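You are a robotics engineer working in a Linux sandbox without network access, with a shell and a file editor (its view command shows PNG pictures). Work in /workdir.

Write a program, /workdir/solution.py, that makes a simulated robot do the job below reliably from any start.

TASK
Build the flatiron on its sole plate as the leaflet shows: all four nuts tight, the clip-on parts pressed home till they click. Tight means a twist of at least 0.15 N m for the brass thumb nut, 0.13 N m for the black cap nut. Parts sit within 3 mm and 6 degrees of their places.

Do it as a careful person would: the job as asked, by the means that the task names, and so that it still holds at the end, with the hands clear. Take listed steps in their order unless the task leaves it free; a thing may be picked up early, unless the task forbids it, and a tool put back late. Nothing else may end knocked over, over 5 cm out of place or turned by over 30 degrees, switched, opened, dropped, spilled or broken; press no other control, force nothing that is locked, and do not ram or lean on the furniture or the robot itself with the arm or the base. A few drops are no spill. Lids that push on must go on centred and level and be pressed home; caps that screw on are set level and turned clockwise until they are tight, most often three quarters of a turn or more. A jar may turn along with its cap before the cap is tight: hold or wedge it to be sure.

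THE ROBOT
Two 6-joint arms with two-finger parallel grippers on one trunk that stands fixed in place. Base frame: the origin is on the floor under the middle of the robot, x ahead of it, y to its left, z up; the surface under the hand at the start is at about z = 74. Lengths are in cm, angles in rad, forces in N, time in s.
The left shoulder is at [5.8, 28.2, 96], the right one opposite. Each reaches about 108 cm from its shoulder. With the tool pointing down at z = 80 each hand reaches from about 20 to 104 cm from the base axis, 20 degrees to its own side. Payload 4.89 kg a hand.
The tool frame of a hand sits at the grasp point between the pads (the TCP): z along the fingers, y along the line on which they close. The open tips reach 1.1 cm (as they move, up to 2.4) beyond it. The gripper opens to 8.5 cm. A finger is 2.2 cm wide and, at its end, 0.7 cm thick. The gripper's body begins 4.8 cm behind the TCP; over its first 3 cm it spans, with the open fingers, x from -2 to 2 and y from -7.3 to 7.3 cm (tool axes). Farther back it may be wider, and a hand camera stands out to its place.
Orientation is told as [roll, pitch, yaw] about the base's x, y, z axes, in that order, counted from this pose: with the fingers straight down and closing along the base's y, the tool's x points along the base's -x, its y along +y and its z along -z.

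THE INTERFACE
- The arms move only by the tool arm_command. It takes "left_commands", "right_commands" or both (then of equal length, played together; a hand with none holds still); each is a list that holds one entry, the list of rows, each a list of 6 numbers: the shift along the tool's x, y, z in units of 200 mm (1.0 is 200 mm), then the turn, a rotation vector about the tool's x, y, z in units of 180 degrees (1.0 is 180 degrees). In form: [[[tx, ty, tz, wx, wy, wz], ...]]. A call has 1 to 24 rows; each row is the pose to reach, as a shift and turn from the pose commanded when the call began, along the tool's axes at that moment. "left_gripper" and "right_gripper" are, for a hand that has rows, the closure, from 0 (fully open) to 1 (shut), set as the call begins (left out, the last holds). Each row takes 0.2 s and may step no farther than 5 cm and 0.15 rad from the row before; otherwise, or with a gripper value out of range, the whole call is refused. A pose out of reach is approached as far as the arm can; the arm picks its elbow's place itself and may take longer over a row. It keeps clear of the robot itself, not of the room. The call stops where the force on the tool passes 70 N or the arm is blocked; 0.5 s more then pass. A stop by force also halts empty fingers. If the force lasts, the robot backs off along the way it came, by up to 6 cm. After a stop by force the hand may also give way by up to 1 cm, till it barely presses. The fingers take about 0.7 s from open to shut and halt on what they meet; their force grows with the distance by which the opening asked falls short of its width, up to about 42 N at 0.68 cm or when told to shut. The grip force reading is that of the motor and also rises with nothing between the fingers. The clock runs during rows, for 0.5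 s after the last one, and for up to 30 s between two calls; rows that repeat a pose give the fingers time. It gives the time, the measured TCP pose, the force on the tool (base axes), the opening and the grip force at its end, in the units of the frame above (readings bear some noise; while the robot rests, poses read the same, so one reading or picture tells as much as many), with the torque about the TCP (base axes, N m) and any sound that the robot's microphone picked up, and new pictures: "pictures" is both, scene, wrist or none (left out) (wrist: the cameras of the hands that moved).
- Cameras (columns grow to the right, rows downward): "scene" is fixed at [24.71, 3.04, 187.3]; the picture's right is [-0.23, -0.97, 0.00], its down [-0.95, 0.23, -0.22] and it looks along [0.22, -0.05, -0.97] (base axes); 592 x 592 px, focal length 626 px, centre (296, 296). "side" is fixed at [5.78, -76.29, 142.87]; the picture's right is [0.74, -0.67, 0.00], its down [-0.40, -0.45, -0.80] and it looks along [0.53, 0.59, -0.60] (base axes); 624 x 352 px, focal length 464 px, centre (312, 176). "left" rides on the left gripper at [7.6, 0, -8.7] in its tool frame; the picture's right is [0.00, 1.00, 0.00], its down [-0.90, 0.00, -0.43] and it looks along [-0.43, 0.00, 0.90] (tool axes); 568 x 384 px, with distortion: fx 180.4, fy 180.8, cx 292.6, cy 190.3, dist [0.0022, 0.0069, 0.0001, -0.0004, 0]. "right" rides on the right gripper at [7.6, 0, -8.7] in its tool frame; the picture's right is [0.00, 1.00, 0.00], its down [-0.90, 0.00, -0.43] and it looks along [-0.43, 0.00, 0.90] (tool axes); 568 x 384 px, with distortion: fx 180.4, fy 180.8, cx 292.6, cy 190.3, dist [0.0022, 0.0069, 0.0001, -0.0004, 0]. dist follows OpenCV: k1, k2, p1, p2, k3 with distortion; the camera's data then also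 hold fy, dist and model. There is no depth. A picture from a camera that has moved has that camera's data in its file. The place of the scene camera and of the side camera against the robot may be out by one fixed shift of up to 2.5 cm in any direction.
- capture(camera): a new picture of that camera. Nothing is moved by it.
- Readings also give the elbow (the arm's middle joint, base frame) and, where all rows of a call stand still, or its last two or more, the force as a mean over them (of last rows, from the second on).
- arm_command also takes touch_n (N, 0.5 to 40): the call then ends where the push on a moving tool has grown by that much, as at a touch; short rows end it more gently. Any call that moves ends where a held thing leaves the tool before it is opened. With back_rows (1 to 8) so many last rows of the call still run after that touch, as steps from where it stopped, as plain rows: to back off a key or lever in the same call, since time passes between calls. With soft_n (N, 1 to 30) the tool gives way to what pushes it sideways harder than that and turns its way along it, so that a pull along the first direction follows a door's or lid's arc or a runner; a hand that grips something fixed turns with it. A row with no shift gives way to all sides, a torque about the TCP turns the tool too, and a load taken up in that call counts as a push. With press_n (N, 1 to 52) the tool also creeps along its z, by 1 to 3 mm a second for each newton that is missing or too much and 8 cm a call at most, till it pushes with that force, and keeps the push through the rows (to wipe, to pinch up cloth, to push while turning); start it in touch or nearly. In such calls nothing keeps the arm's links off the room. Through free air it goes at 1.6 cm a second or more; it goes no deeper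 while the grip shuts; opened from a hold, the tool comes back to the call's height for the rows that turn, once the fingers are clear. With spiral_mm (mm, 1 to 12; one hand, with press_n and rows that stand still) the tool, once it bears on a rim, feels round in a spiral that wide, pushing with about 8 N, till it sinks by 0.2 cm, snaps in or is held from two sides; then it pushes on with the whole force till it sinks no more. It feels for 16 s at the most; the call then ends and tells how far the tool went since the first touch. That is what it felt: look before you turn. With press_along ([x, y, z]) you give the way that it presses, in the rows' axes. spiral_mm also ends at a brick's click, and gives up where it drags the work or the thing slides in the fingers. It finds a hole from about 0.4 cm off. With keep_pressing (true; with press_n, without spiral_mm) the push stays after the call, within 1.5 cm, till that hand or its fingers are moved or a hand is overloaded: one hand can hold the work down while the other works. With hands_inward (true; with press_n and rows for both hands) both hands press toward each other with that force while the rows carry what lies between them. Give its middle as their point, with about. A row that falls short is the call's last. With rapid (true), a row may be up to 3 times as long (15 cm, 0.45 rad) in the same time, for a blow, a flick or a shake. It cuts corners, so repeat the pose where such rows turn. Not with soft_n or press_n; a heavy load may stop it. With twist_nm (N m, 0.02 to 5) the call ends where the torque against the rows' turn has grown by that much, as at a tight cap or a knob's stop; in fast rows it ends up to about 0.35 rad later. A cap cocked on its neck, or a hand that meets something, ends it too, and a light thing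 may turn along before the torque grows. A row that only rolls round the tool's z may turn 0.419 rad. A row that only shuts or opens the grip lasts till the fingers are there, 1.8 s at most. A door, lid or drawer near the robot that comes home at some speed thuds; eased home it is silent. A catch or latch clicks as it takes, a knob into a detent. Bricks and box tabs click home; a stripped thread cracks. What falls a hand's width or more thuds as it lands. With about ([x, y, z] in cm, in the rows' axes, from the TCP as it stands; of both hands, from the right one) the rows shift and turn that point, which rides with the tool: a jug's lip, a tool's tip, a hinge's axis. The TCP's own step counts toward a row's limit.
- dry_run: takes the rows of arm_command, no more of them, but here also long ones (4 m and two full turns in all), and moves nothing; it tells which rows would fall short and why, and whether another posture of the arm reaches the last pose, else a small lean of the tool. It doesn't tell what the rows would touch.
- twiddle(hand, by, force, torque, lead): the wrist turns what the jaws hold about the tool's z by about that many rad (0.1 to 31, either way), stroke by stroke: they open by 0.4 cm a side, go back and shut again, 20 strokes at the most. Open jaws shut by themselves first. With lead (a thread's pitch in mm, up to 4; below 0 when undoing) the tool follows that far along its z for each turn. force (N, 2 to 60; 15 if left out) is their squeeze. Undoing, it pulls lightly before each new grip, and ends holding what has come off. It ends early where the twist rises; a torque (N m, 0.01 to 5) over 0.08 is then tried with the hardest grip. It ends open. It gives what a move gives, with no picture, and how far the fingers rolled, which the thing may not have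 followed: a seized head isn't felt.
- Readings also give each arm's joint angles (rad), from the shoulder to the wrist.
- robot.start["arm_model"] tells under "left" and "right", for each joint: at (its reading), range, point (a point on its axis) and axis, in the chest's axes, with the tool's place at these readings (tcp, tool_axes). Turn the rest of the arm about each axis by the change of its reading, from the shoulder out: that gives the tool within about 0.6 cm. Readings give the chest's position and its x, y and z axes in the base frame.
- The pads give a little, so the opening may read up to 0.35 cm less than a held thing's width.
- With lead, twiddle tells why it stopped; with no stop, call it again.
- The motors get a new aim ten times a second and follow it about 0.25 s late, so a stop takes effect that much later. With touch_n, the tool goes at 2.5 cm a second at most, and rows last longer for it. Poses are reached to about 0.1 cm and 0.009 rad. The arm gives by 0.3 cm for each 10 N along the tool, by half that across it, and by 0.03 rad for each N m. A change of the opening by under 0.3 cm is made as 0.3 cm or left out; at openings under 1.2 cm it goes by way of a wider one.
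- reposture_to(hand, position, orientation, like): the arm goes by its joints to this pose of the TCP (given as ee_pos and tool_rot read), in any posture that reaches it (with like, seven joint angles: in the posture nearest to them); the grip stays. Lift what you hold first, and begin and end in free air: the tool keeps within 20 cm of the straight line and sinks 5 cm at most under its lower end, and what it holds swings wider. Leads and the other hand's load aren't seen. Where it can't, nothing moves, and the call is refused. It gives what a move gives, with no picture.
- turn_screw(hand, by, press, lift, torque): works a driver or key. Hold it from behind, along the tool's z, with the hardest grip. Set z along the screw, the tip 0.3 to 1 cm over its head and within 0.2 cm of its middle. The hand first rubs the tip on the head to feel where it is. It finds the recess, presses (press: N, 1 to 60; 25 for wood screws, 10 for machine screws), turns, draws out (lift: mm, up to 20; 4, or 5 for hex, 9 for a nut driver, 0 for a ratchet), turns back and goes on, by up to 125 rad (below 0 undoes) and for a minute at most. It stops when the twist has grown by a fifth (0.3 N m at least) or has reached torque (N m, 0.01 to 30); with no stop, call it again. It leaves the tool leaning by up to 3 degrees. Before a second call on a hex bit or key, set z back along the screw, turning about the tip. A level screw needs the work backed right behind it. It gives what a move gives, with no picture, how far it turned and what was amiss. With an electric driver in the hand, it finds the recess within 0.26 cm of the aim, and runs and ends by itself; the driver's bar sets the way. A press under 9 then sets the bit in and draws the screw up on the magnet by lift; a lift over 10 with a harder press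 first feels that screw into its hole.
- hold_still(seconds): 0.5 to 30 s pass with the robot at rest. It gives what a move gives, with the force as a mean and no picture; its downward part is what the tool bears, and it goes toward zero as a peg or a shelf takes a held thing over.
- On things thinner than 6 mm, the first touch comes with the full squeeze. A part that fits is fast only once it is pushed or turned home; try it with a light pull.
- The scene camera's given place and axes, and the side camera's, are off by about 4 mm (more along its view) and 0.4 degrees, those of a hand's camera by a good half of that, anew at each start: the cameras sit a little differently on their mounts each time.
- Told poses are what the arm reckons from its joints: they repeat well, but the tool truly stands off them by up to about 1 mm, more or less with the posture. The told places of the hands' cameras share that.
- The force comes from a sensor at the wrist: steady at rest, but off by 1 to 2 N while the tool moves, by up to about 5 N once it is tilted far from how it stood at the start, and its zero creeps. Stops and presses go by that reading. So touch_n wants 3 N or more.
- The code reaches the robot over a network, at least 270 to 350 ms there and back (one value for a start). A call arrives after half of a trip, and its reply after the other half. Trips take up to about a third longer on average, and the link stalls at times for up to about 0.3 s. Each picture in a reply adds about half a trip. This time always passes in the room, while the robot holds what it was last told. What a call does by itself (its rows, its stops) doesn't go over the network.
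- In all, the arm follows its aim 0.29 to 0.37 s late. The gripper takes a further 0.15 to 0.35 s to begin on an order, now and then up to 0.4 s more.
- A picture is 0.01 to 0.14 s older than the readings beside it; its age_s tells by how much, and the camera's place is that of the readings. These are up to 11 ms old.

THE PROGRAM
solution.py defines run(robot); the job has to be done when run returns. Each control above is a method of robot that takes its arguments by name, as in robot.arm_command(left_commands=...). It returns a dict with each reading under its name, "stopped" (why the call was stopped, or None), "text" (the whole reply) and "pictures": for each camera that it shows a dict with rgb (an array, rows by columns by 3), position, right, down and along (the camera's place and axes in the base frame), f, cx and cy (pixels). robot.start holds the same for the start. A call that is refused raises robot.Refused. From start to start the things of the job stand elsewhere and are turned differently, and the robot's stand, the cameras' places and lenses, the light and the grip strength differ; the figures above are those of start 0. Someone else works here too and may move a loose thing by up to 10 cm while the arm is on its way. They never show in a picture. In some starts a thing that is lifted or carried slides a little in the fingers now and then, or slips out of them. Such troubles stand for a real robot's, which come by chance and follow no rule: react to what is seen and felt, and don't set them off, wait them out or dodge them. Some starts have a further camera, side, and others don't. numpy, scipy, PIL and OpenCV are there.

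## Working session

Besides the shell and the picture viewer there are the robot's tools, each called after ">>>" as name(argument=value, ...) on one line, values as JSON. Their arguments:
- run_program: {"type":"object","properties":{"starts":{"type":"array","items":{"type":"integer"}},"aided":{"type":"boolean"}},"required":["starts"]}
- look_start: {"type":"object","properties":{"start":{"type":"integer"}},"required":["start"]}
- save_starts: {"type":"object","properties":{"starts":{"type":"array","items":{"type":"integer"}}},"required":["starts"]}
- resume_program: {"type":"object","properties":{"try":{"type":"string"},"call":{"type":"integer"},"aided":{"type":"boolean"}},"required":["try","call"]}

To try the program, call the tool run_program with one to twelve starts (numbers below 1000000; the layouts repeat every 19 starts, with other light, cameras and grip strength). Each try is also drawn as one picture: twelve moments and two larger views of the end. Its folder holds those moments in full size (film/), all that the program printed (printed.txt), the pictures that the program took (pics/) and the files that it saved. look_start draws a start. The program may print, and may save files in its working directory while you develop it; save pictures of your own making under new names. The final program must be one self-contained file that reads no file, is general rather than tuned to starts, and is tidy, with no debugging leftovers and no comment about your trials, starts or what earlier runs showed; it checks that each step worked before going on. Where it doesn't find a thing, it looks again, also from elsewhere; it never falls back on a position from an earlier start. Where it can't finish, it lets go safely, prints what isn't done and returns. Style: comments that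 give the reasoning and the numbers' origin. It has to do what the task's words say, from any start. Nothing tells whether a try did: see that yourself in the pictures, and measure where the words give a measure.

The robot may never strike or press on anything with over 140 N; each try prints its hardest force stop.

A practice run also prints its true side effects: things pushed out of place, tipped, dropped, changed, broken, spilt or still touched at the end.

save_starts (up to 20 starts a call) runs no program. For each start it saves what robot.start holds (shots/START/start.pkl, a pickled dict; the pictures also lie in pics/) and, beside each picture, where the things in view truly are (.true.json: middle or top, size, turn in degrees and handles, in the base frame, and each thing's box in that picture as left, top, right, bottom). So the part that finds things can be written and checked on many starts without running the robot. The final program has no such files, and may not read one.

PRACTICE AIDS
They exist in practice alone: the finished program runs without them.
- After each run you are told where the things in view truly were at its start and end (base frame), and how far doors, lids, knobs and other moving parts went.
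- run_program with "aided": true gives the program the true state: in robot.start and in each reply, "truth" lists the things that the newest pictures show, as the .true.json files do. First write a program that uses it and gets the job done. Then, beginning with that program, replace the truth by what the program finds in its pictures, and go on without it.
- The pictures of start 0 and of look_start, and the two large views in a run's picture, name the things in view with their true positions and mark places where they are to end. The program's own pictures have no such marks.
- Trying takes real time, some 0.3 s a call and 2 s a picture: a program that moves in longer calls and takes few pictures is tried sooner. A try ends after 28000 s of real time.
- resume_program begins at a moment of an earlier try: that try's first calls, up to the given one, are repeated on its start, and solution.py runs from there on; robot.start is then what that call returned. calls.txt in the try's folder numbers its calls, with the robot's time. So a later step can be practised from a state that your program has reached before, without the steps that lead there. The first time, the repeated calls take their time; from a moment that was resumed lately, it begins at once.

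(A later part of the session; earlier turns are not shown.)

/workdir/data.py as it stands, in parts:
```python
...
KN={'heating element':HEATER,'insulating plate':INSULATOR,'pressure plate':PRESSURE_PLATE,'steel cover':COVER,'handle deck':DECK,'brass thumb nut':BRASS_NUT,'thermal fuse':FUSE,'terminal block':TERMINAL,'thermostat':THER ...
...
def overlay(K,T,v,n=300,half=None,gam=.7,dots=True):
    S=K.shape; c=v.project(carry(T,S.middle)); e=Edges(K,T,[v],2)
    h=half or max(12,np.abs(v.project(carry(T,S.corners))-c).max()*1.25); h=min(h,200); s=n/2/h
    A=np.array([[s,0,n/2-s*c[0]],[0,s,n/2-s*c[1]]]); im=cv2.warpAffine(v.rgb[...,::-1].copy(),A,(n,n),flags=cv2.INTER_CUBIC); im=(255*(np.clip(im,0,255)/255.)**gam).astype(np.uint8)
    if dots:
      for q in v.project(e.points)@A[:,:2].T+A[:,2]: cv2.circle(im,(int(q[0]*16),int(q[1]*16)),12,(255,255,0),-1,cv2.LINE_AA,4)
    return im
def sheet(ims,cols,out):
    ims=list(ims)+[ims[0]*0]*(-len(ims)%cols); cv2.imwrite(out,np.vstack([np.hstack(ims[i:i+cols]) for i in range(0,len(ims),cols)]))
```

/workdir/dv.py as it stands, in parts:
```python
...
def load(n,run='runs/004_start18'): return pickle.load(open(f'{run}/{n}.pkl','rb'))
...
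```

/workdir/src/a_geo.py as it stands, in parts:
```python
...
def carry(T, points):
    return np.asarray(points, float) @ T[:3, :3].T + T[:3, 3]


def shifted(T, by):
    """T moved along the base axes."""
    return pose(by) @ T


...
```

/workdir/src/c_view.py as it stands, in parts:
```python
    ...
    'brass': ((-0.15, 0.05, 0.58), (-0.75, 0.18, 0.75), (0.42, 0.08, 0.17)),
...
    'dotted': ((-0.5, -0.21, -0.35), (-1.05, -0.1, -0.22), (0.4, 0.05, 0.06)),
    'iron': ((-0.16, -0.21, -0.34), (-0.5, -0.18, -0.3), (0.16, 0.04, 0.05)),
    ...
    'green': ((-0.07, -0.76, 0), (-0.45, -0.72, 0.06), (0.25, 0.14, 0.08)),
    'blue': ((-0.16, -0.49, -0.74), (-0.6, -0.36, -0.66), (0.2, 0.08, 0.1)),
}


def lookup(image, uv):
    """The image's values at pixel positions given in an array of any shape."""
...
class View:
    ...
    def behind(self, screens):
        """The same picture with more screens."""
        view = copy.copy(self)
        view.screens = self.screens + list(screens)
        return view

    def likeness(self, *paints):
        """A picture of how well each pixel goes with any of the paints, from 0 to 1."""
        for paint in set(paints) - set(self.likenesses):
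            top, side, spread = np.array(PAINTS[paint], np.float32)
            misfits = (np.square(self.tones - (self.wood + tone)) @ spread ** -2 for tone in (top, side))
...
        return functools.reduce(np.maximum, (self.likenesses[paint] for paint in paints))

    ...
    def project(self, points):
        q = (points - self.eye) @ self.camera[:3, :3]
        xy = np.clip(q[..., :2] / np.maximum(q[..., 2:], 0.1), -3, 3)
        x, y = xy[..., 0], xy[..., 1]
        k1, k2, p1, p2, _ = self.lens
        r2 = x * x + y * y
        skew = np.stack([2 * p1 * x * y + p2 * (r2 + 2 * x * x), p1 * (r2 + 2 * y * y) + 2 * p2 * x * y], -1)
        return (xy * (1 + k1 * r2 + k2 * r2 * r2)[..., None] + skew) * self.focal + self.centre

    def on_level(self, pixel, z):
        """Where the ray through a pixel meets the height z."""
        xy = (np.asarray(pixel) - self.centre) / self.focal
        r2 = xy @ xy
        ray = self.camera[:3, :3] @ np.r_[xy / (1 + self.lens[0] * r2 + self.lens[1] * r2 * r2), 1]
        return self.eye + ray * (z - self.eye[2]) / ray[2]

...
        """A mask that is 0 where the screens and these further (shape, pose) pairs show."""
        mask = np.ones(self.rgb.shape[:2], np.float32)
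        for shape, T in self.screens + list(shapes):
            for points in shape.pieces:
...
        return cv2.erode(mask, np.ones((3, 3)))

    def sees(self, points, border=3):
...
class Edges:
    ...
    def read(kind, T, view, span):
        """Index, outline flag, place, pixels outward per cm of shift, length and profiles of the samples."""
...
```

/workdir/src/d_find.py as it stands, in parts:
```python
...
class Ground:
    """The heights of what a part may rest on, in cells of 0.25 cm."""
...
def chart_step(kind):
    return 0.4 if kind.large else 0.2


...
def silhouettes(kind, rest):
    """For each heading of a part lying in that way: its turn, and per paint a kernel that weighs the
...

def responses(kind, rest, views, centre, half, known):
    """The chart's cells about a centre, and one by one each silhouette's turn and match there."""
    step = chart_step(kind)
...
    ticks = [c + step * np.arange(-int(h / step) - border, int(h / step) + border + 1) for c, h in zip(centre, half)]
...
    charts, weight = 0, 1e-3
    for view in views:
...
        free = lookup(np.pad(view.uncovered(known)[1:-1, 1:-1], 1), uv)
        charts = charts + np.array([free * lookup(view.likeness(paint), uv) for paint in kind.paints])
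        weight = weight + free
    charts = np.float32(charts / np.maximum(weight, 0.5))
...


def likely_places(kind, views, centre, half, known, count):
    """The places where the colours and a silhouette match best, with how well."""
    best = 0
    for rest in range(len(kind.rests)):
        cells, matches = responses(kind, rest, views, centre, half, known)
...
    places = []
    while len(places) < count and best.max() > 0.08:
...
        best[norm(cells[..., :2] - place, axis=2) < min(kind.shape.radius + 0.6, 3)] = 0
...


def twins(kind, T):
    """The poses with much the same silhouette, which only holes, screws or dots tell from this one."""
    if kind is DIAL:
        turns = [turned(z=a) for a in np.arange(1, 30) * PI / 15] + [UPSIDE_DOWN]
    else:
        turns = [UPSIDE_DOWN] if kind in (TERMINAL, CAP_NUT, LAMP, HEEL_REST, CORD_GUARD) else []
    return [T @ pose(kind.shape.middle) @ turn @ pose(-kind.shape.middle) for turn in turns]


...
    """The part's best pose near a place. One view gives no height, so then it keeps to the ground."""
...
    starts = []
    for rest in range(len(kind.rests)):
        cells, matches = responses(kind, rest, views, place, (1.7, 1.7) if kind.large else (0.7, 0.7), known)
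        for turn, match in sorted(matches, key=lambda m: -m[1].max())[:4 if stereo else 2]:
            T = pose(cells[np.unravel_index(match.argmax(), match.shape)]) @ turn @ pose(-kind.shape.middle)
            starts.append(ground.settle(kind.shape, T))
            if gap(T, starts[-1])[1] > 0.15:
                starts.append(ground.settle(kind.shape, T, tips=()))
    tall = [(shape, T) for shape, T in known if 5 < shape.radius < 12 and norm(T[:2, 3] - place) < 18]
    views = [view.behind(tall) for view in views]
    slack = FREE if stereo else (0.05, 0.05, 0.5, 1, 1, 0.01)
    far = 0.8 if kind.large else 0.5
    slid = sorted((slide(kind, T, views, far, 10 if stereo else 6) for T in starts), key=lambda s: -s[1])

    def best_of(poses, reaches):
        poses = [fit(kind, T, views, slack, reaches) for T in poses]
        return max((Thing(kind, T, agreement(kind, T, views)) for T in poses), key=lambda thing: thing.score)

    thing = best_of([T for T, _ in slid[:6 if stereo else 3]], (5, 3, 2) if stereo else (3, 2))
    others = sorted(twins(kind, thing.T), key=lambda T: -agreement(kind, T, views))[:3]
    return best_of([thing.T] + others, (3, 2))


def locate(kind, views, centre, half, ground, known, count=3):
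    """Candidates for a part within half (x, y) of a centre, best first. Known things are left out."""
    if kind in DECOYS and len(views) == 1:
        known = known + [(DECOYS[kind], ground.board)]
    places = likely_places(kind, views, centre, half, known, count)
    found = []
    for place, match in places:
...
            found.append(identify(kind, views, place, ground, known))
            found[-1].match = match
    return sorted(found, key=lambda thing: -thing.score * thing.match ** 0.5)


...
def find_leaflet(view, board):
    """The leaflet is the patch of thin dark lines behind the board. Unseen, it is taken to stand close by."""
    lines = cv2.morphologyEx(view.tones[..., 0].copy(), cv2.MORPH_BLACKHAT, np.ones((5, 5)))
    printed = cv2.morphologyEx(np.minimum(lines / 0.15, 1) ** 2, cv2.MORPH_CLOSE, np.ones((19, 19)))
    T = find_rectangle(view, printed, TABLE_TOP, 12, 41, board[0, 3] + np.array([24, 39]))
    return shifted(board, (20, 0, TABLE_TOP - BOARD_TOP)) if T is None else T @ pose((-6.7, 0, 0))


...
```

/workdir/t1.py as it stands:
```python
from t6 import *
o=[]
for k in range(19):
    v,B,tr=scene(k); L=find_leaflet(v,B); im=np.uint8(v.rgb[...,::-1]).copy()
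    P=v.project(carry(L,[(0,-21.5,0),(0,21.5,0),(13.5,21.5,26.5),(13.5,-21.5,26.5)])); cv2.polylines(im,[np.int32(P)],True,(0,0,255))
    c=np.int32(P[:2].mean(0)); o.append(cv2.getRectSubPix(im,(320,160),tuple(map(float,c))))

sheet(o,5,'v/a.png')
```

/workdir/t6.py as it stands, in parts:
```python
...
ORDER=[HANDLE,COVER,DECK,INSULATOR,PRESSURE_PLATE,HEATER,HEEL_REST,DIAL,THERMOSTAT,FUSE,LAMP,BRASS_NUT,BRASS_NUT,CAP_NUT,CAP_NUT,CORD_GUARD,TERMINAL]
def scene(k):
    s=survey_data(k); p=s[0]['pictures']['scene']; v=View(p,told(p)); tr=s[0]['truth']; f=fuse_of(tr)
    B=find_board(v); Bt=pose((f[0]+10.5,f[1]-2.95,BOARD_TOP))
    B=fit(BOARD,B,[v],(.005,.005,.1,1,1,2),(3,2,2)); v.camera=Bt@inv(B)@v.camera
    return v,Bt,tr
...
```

View /workdir/v/a.png

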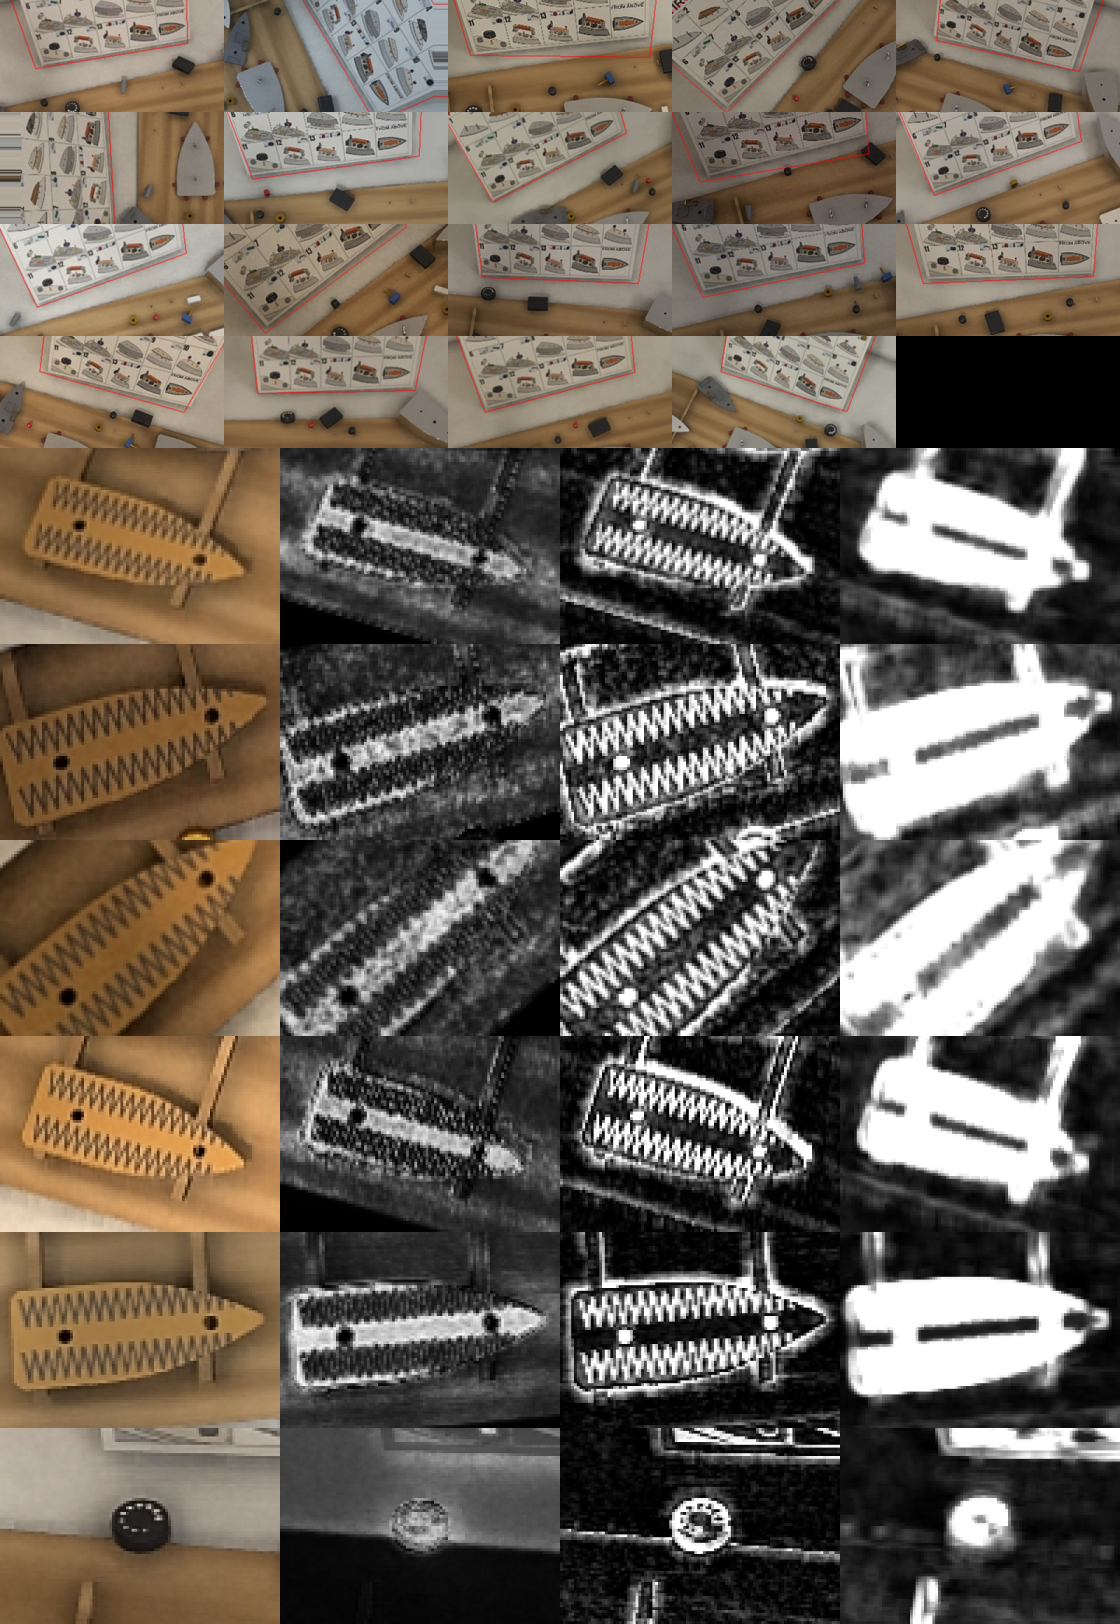

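```bash
cd /workdir; python - <<'E'
s=open('/workdir/src/d_find.py').read()
s=s.replace("""    printed = cv2""","""    lines *= view.uncovered([(BOARD.shape, shifted(board, (2.5, 0, 0)))])
    printed = cv2""")
open('/workdir/src/d_find.py','w').write(s)
s=open('/workdir/src/c_view.py').read()
s=s.replace("'dotted': ((-0.5, -0.21, -0.35), (-1.05, -0.1, -0.22), (0.4, 0.05, 0.06)),","'dotted': ((-0.75, -0.21, -0.36), (-1.1, -0.1, -0.22), (0.27, 0.05, 0.06)),")
s=s.replace("'black': ((-0.72, -0.21, -0.36), (-1.05, -0.1, -0.22), (0.2, 0.05, 0.06)),","'black': ((-0.75, -0.21, -0.36), (-1.1, -0.1, -0.22), (0.23, 0.05, 0.06)),")
s=s.replace("""            self.likenesses[paint] = np.maximum(*(w / (1 + m / 8) ** 2 for w, m in zip((1, 0.6), misfits)))
""","""            like = np.maximum(*(w / (1 + m / 8) ** 2 for w, m in zip((1, 0.6), misfits)))
            self.likenesses[paint] = cv2.morphologyEx(like, cv2.MORPH_CLOSE, np.ones((PATTERNS.get(paint, 1),) * 2))
""")
s=s.replace("""(0.2, 0.08, 0.1)),
}
""","""(0.2, 0.08, 0.1)),
}
PATTERNS = {'copper': 9, 'dotted': 5}  # pixels of zigzag or white dot that have to be bridged
""")
open('/workdir/src/c_view.py','w').write(s)
E
python t6.py | grep -v " d \[0\.[01]"; python t1.py; python -c "
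import cv2; a=cv2.imread('/workdir/v/a.png'); cv2.imwrite('/workdir/v/a.png',a[:320,640:1280])"
```

```text
[8.4, 8.1, 6.1, 8.2, 7.1, 8.6, 7.9, 8.5, 6.8, 6.0, 6.0, 7.2, 9.0, 6.2, 7.5, 6.2, 9.0, 6.2, 5.9]
4 deck off 46.1 at [85.883 -1.882 75.22 ] (0.37,0.52) [([63.8, -42.4, 76.1], 0)]
11 cord guard off 0.9 at [68.183 20.277 76.67 ] (0.56,0.19) [([69.1, 20.1, 75.2], 115)]
11 heating element missing
14 terminal block off 1.5 at [ 51.201 -10.347  75.42 ] (0.56,0.29) [([50.1, -9.4, 75.4], 90)]
16 cap nut off 0.7 at [ 73.454 -21.168  76.86 ] (0.69,0.49) [([74.1, -21.4, 75.7], 0), ([51.8, 11.3, 75.7], 0)]
lamp              d [0. 0.] score [0.72 0.78 0.83] match [0.34 0.39 0.43]
```

View /workdir/v/a.png

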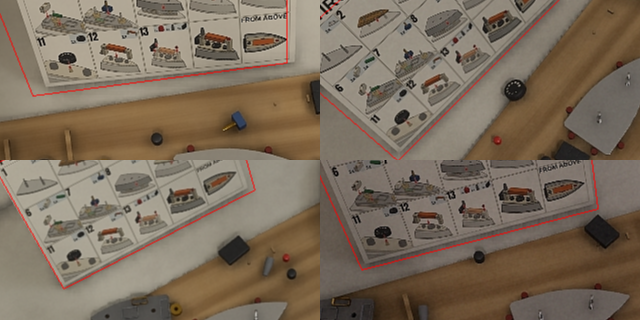

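```bash
cd /workdir; cat > t7.py <<'E'
from t6 import *
R=pickle.load(open('sv.pkl','rb')); o=[]
for k,K in ((4,DECK),(11,HEATER)):
    v,B,tr=scene(k); N={x.name:x for x in ORDER}
    known=[(SOLE.shape,B@SOLE_ON_BOARD),(LEAFLET,find_leaflet(v,B))]+[(N[x[0]].shape,x[4]) for x in R[k][1] if N[x[0]].large and x[0]!=K.name]
    print([t['centre'] for t in tr if KN[t['name']] is K], likely_places(K,[v],B[:2,3]+[2,2.5],(25,50.5),known,5))
    c=locate(K,[v],B[:2,3]+[2,2.5],(25,50.5),Ground(B),known,4)
    for x in c: print(x.centre,x.score,x.match); o.append(overlay(K,x.T,v.behind(known[2:])))
sheet(o,4,'v/a.png')
E
python t7.py
```

```text
[[63.8, -42.4, 76.1]] [(array([ 85.6 , -31.35]), np.float32(0.5496488)), (array([ 85.6 , -28.15]), np.float32(0.52977455)), (array([84.8 , -2.15]), np.float32(0.5242928)), (array([85.2 , -5.35]), np.float32(0.513464)), (array([ 85.6 , -23.35]), np.float32(0.5007892))]
[85.883 -1.882 75.22 ] 0.3749364806814454 0.5242928
[85.981 -4.459 75.22 ] 0.3648942994420364 0.513464
[ 85.692 -30.02   75.22 ] 0.15404991794249612 0.52977455
[ 85.67  -31.048  75.22 ] 0.1483451492239187 0.5496488
[[40.0, 31.3, 76.0]] [(array([63.4 , 36.45]), np.float32(0.26334855)), (array([63.4 , 33.25]), np.float32(0.23959024)), (array([61.4 , 39.25]), np.float32(0.22184312)), (array([56.6 , 36.45]), np.float32(0.21885218)), (array([ 53.4 , -34.75]), np.float32(0.21134341))]
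[64.652 35.884 75.956] 0.21314734600404095 0.23959024
[60.9   40.022 76.   ] 0.20499064383495752 0.22184312
[64.475 35.887 76.   ] 0.18204759284814714 0.26334855
[56.068 36.261 75.916] 0.03225241165332643 0.21885218
```

View /workdir/v/a.png

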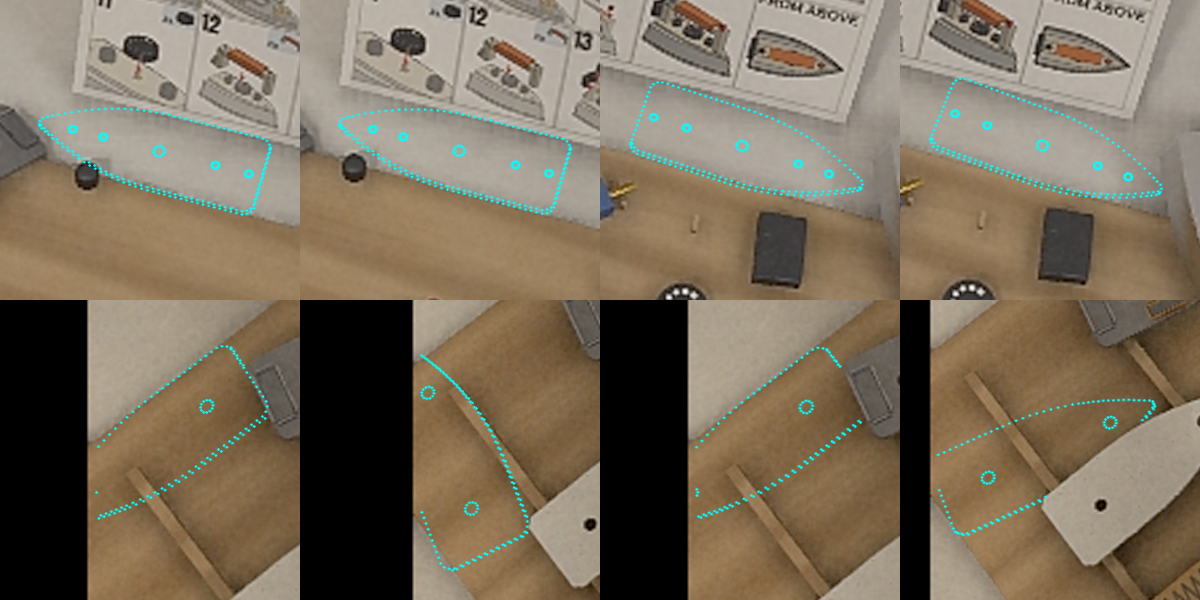

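```bash
cd /workdir; python - <<'E'
s=open('/workdir/src/d_find.py').read()
i=s.index('def responses'); j=s.index('def likely_places')
s=s[:i]+'''def standing_out(view, paint, board):
    """The likeness to a paint, less what the bare board or the table round it has anyway."""
    like = view.likeness(paint)
    grid = np.mgrid[-19.5:20:1.5, -46.5:47:1.5, 0:1].reshape(3, -1).T
    beyond = np.maximum(np.abs(grid[:, 0]) - 17, np.abs(grid[:, 1]) - 43)
    levels = []
    for points in (grid[beyond < 0], grid[beyond > 1.5]):
        points = carry(board, points)
        points = points[view.sees(points)]
        levels.append(np.median(lookup(like, view.project(points))) if len(points) > 5 else 0)
    off_board = view.uncovered([(BOARD.shape, board)], grown=1)
    return like - np.float32(levels[0] + (levels[1] - levels[0]) * off_board)


class Charts:
    """Lays the views' likeness to a kind's paints out flat, at the height of its top, and matches silhouettes."""

    def __init__(self, kind, views, board, known):
        self.kind, self.views = kind, views
        self.free = [np.pad(view.uncovered(known)[1:-1, 1:-1], 1) for view in views]
        self.images = [[standing_out(view, paint, board) for paint in kind.paints] for view in views]

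    def matches(self, rest, centre, half):
        """The cells about a centre, and one by one each silhouette's turn and its match at those cells."""
        kind, step = self.kind, chart_step(self.kind)
        border = len(silhouettes(kind, rest)[0][1][0]) // 2
        ticks = [c + step * np.arange(-n, n + 1) for c, n in zip(centre, np.int32(np.divide(half, step)) + border)]
        height = np.ptp(carry(kind.rests[rest], kind.shape.corners)[:, 2])
        cells = np.stack(np.meshgrid(*ticks, BOARD_TOP + max(height, 1.4) - 0.4, indexing='ij'), -1)[:, :, 0]
        total, weight = 0, 0
        for view, free, images in zip(self.views, self.free, self.images):
            uv = view.project(cells)
            seen = lookup(free, uv)
            total = total + np.array([seen * lookup(image, uv) for image in images])
            weight = weight + seen
        charts = np.float32(total / np.maximum(weight, 1))
        inner = (slice(border, -border),) * 2
        return cells[inner], ((turn, sum(cv2.filter2D(c, -1, k) for c, k in zip(charts, kernels))[inner])
                              for turn, kernels in silhouettes(kind, rest))

    def peaks(self, centre, half, count):
        """The places where some silhouette matches best, each with how well."""
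        best = 0
        for rest in range(len(self.kind.rests)):
            cells, matches = self.matches(rest, centre, half)
            best = functools.reduce(np.maximum, (match for _, match in matches), best)
        places = []
        while len(places) < count and best.max() > 0.06:
            place = cells[np.unravel_index(best.argmax(), best.shape)][:2]
            places.append((place, best.max()))
            best[norm(cells[..., :2] - place, axis=2) < min(self.kind.shape.radius + 0.6, 4)] = 0
        return places


'''+s[s.index('def twins'):]
s=s.replace("def identify(kind, views, place, ground, known):","def identify(charts, place, ground, known):")
s=s.replace("""    stereo = len(views) > 1
""","""    kind, views = charts.kind, charts.views
    stereo = len(views) > 1
""")
s=s.replace("responses(kind, rest, views, place, (1.7, 1.7) if kind.large else (0.7, 0.7), known)","charts.matches(rest, place, (1.7, 1.7) if kind.large else (0.7, 0.7))")
s=s.replace("""    places = likely_places(kind, views, centre, half, known, count)
""","""    charts = Charts(kind, views, ground.board, known)
    places = charts.peaks(centre, half, count)
""").replace("identify(kind, views, place, ground, known))","identify(charts, place, ground, known))")
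s=s.replace("if match > 0.45 * places[0][1] or len(found) < 2:","if match > 0.45 * places[0][1] or len(found) < count - 2:")
open('/workdir/src/d_find.py','w').write(s)
s=open('/workdir/src/c_view.py').read()
s=s.replace("def uncovered(self, shapes):","def uncovered(self, shapes, grown=3):").replace("cv2.erode(mask, np.ones((3, 3)))","cv2.erode(mask, np.ones((grown, grown)))")
s=s.replace("""                outline = cv2.convexHull(np.rint(self.project(carry(T, points))).astype(np.int32))
                cv2.fillConvexPoly(mask, outline, 0)
""","""                points = carry(T, points)
                depth = (points - self.eye) @ self.camera[:3, 2]
                if depth.min() < 3:  # cut off what lies behind the camera
                    a, b = np.nonzero((depth < 3)[:, None] & (depth >= 3))
                    s = ((3 - depth[a]) / (depth[b] - depth[a]))[:, None]
                    points = np.vstack([points[depth >= 3], points[a] * (1 - s) + points[b] * s])
                if len(points):
                    cv2.fillConvexPoly(mask, cv2.convexHull(np.rint(self.project(points)).astype(np.int32)), 0)
""")
s=s.replace("""        xy = np.clip(q[..., :2] / np.maximum(q[..., 2:], 0.1), -3, 3)
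        x, y = xy[..., 0], xy[..., 1]
        k1, k2, p1, p2, _ = self.lens
        r2 = x * x + y * y
""","""        xy = q[..., :2] / np.maximum(q[..., 2:], 0.1)
        x, y = np.clip(xy[..., 0], -2, 2), np.clip(xy[..., 1], -2, 2)
        k1, k2, p1, p2, _ = self.lens
        r2 = np.minimum(x * x + y * y, 4)  # the lens model holds only within the picture
""")
i=s.index("    def on_level"); j=s.index("    def uncovered"); s=s[:i]+s[j:]
open('/workdir/src/c_view.py','w').write(s)
E
python t6.py
```

```text
[7.4, 6.9, 5.5, 7.3, 6.0, 7.5, 6.8, 7.3, 6.2, 5.6, 5.5, 6.3, 7.9, 5.8, 6.6, 5.3, 7.9, 6.2, 5.5]
14 terminal block off 1.5 at [ 51.201 -10.347  75.42 ] (0.56,0.28) [([50.1, -9.4, 75.4], 90)]
16 cap nut off 0.7 at [ 73.454 -21.168  76.86 ] (0.69,0.49) [([74.1, -21.4, 75.7], 0), ([51.8, 11.3, 75.7], 0)]
handle            d [0.12 0.21] score [0.59 0.66 0.74] match [0.38 0.45 0.52]
cover             d [0.06 0.12] score [0.47 0.52 0.63] match [0.38 0.5  0.59]
deck              d [0.13 0.21] score [1.   1.08 1.13] match [0.28 0.75 0.8 ]
insulating plate  d [0.11 0.15] score [1.05 1.08 1.11] match [0.63 0.71 0.74]
pressure plate    d [0.1  0.27] score [0.71 0.76 0.86] match [0.42 0.59 0.62]
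heating element   d [0.12 0.19] score [1.02 1.04 1.07] match [0.2  0.26 0.32]
heel rest         d [0.09 0.17] score [0.55 0.71 0.84] match [0.57 0.61 0.68]
dial              d [0.1  0.18] score [0.59 1.   1.33] match [0.34 0.44 0.59]
thermostat        d [0.13 0.18] score [0.71 0.76 0.83] match [0.4  0.44 0.45]
fuse              d [0.1  0.17] score [0.81 0.83 0.85] match [0.45 0.49 0.53]
lamp              d [0. 0.] score [0.72 0.78 0.83] match [0.34 0.39 0.43]
brass nut         d [0.11 0.19] score [0.76 0.93 1.03] match [0.32 0.43 0.46]
cap nut           d [0.11 0.17] score [0.66 0.76 0.8 ] match [0.41 0.43 0.48]
cord guard        d [0.11 0.19] score [0.67 0.73 0.79] match [0.17 0.47 0.52]
terminal block    d [0.1  0.21] score [0.56 0.76 0.92] match [0.28 0.41 0.55]
```

```bash
cd /workdir && ls -la && ls src && wc -l src/*.py && cat dev.py
```

```text
total 300
drwxr-xr-x  9 agent agent   4096 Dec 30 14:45 .
drwxr-xr-x 22 root  root    4096 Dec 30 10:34 ..
-rw-r--r--  1 agent agent    278 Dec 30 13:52 X18.pkl
drwxr-xr-x  2 agent agent   4096 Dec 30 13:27 __pycache__
-rw-r--r--  1 agent agent   1846 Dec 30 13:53 calib2.py
-rw-r--r--  1 agent agent   2074 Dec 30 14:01 calib3.py
-rw-r--r--  1 agent agent   7177 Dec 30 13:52 calib_dims.py
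-rw-r--r--  1 agent agent   3080 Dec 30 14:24 collector.py
-rw-r--r--  1 agent agent   2095 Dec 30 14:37 data.py
-rw-r--r--  1 agent agent    185 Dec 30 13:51 dev.py
-rw-r--r--  1 agent agent   2007 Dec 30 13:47 dv.py
-rw-r--r--  1 agent agent 105686 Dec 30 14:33 gt.pkl
-rw-r--r--  1 agent agent   1612 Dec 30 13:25 mot.py
-rw-r--r--  1 agent agent    773 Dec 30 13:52 ov.py
drwxr-xr-x  2 agent agent   4096 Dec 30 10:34 pics
drwxr-xr-x 29 agent agent   4096 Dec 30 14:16 runs
drwxr-xr-x 21 agent agent   4096 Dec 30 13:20 shots
-rw-r--r--  1 agent agent   3080 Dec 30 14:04 solution.py
drwxr-xr-x  2 agent agent   4096 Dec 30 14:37 src
drwxr-xr-x  3 agent agent   4096 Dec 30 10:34 start0
-rw-r--r--  1 agent agent  73424 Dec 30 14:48 sv.pkl
-rw-r--r--  1 agent agent    369 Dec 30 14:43 t1.py
-rw-r--r--  1 agent agent   2167 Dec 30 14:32 t2.py
-rw-r--r--  1 agent agent    594 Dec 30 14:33 t3.py
-rw-r--r--  1 agent agent   3397 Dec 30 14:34 t4.py
-rw-r--r--  1 agent agent   1377 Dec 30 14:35 t5.py
-rw-r--r--  1 agent agent   1617 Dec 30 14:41 t6.py
-rw-r--r--  1 agent agent    579 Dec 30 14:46 t7.py
-rw-r--r--  1 agent agent    240 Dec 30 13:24 up.py
drwxr-xr-x  2 agent agent   4096 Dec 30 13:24 v
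a_geo.py
b_parts.py
c_view.py
d_find.py
  184 src/a_geo.py
  120 src/b_parts.py
  232 src/c_view.py
  240 src/d_find.py
  776 total
"""dev: load src/*.py into one namespace"""
import glob,pickle,sys,time,json,os
for _f in sorted(glob.glob('/workdir/src/*.py')):
    exec(compile(open(_f).read(),_f,'exec'),globals())
```

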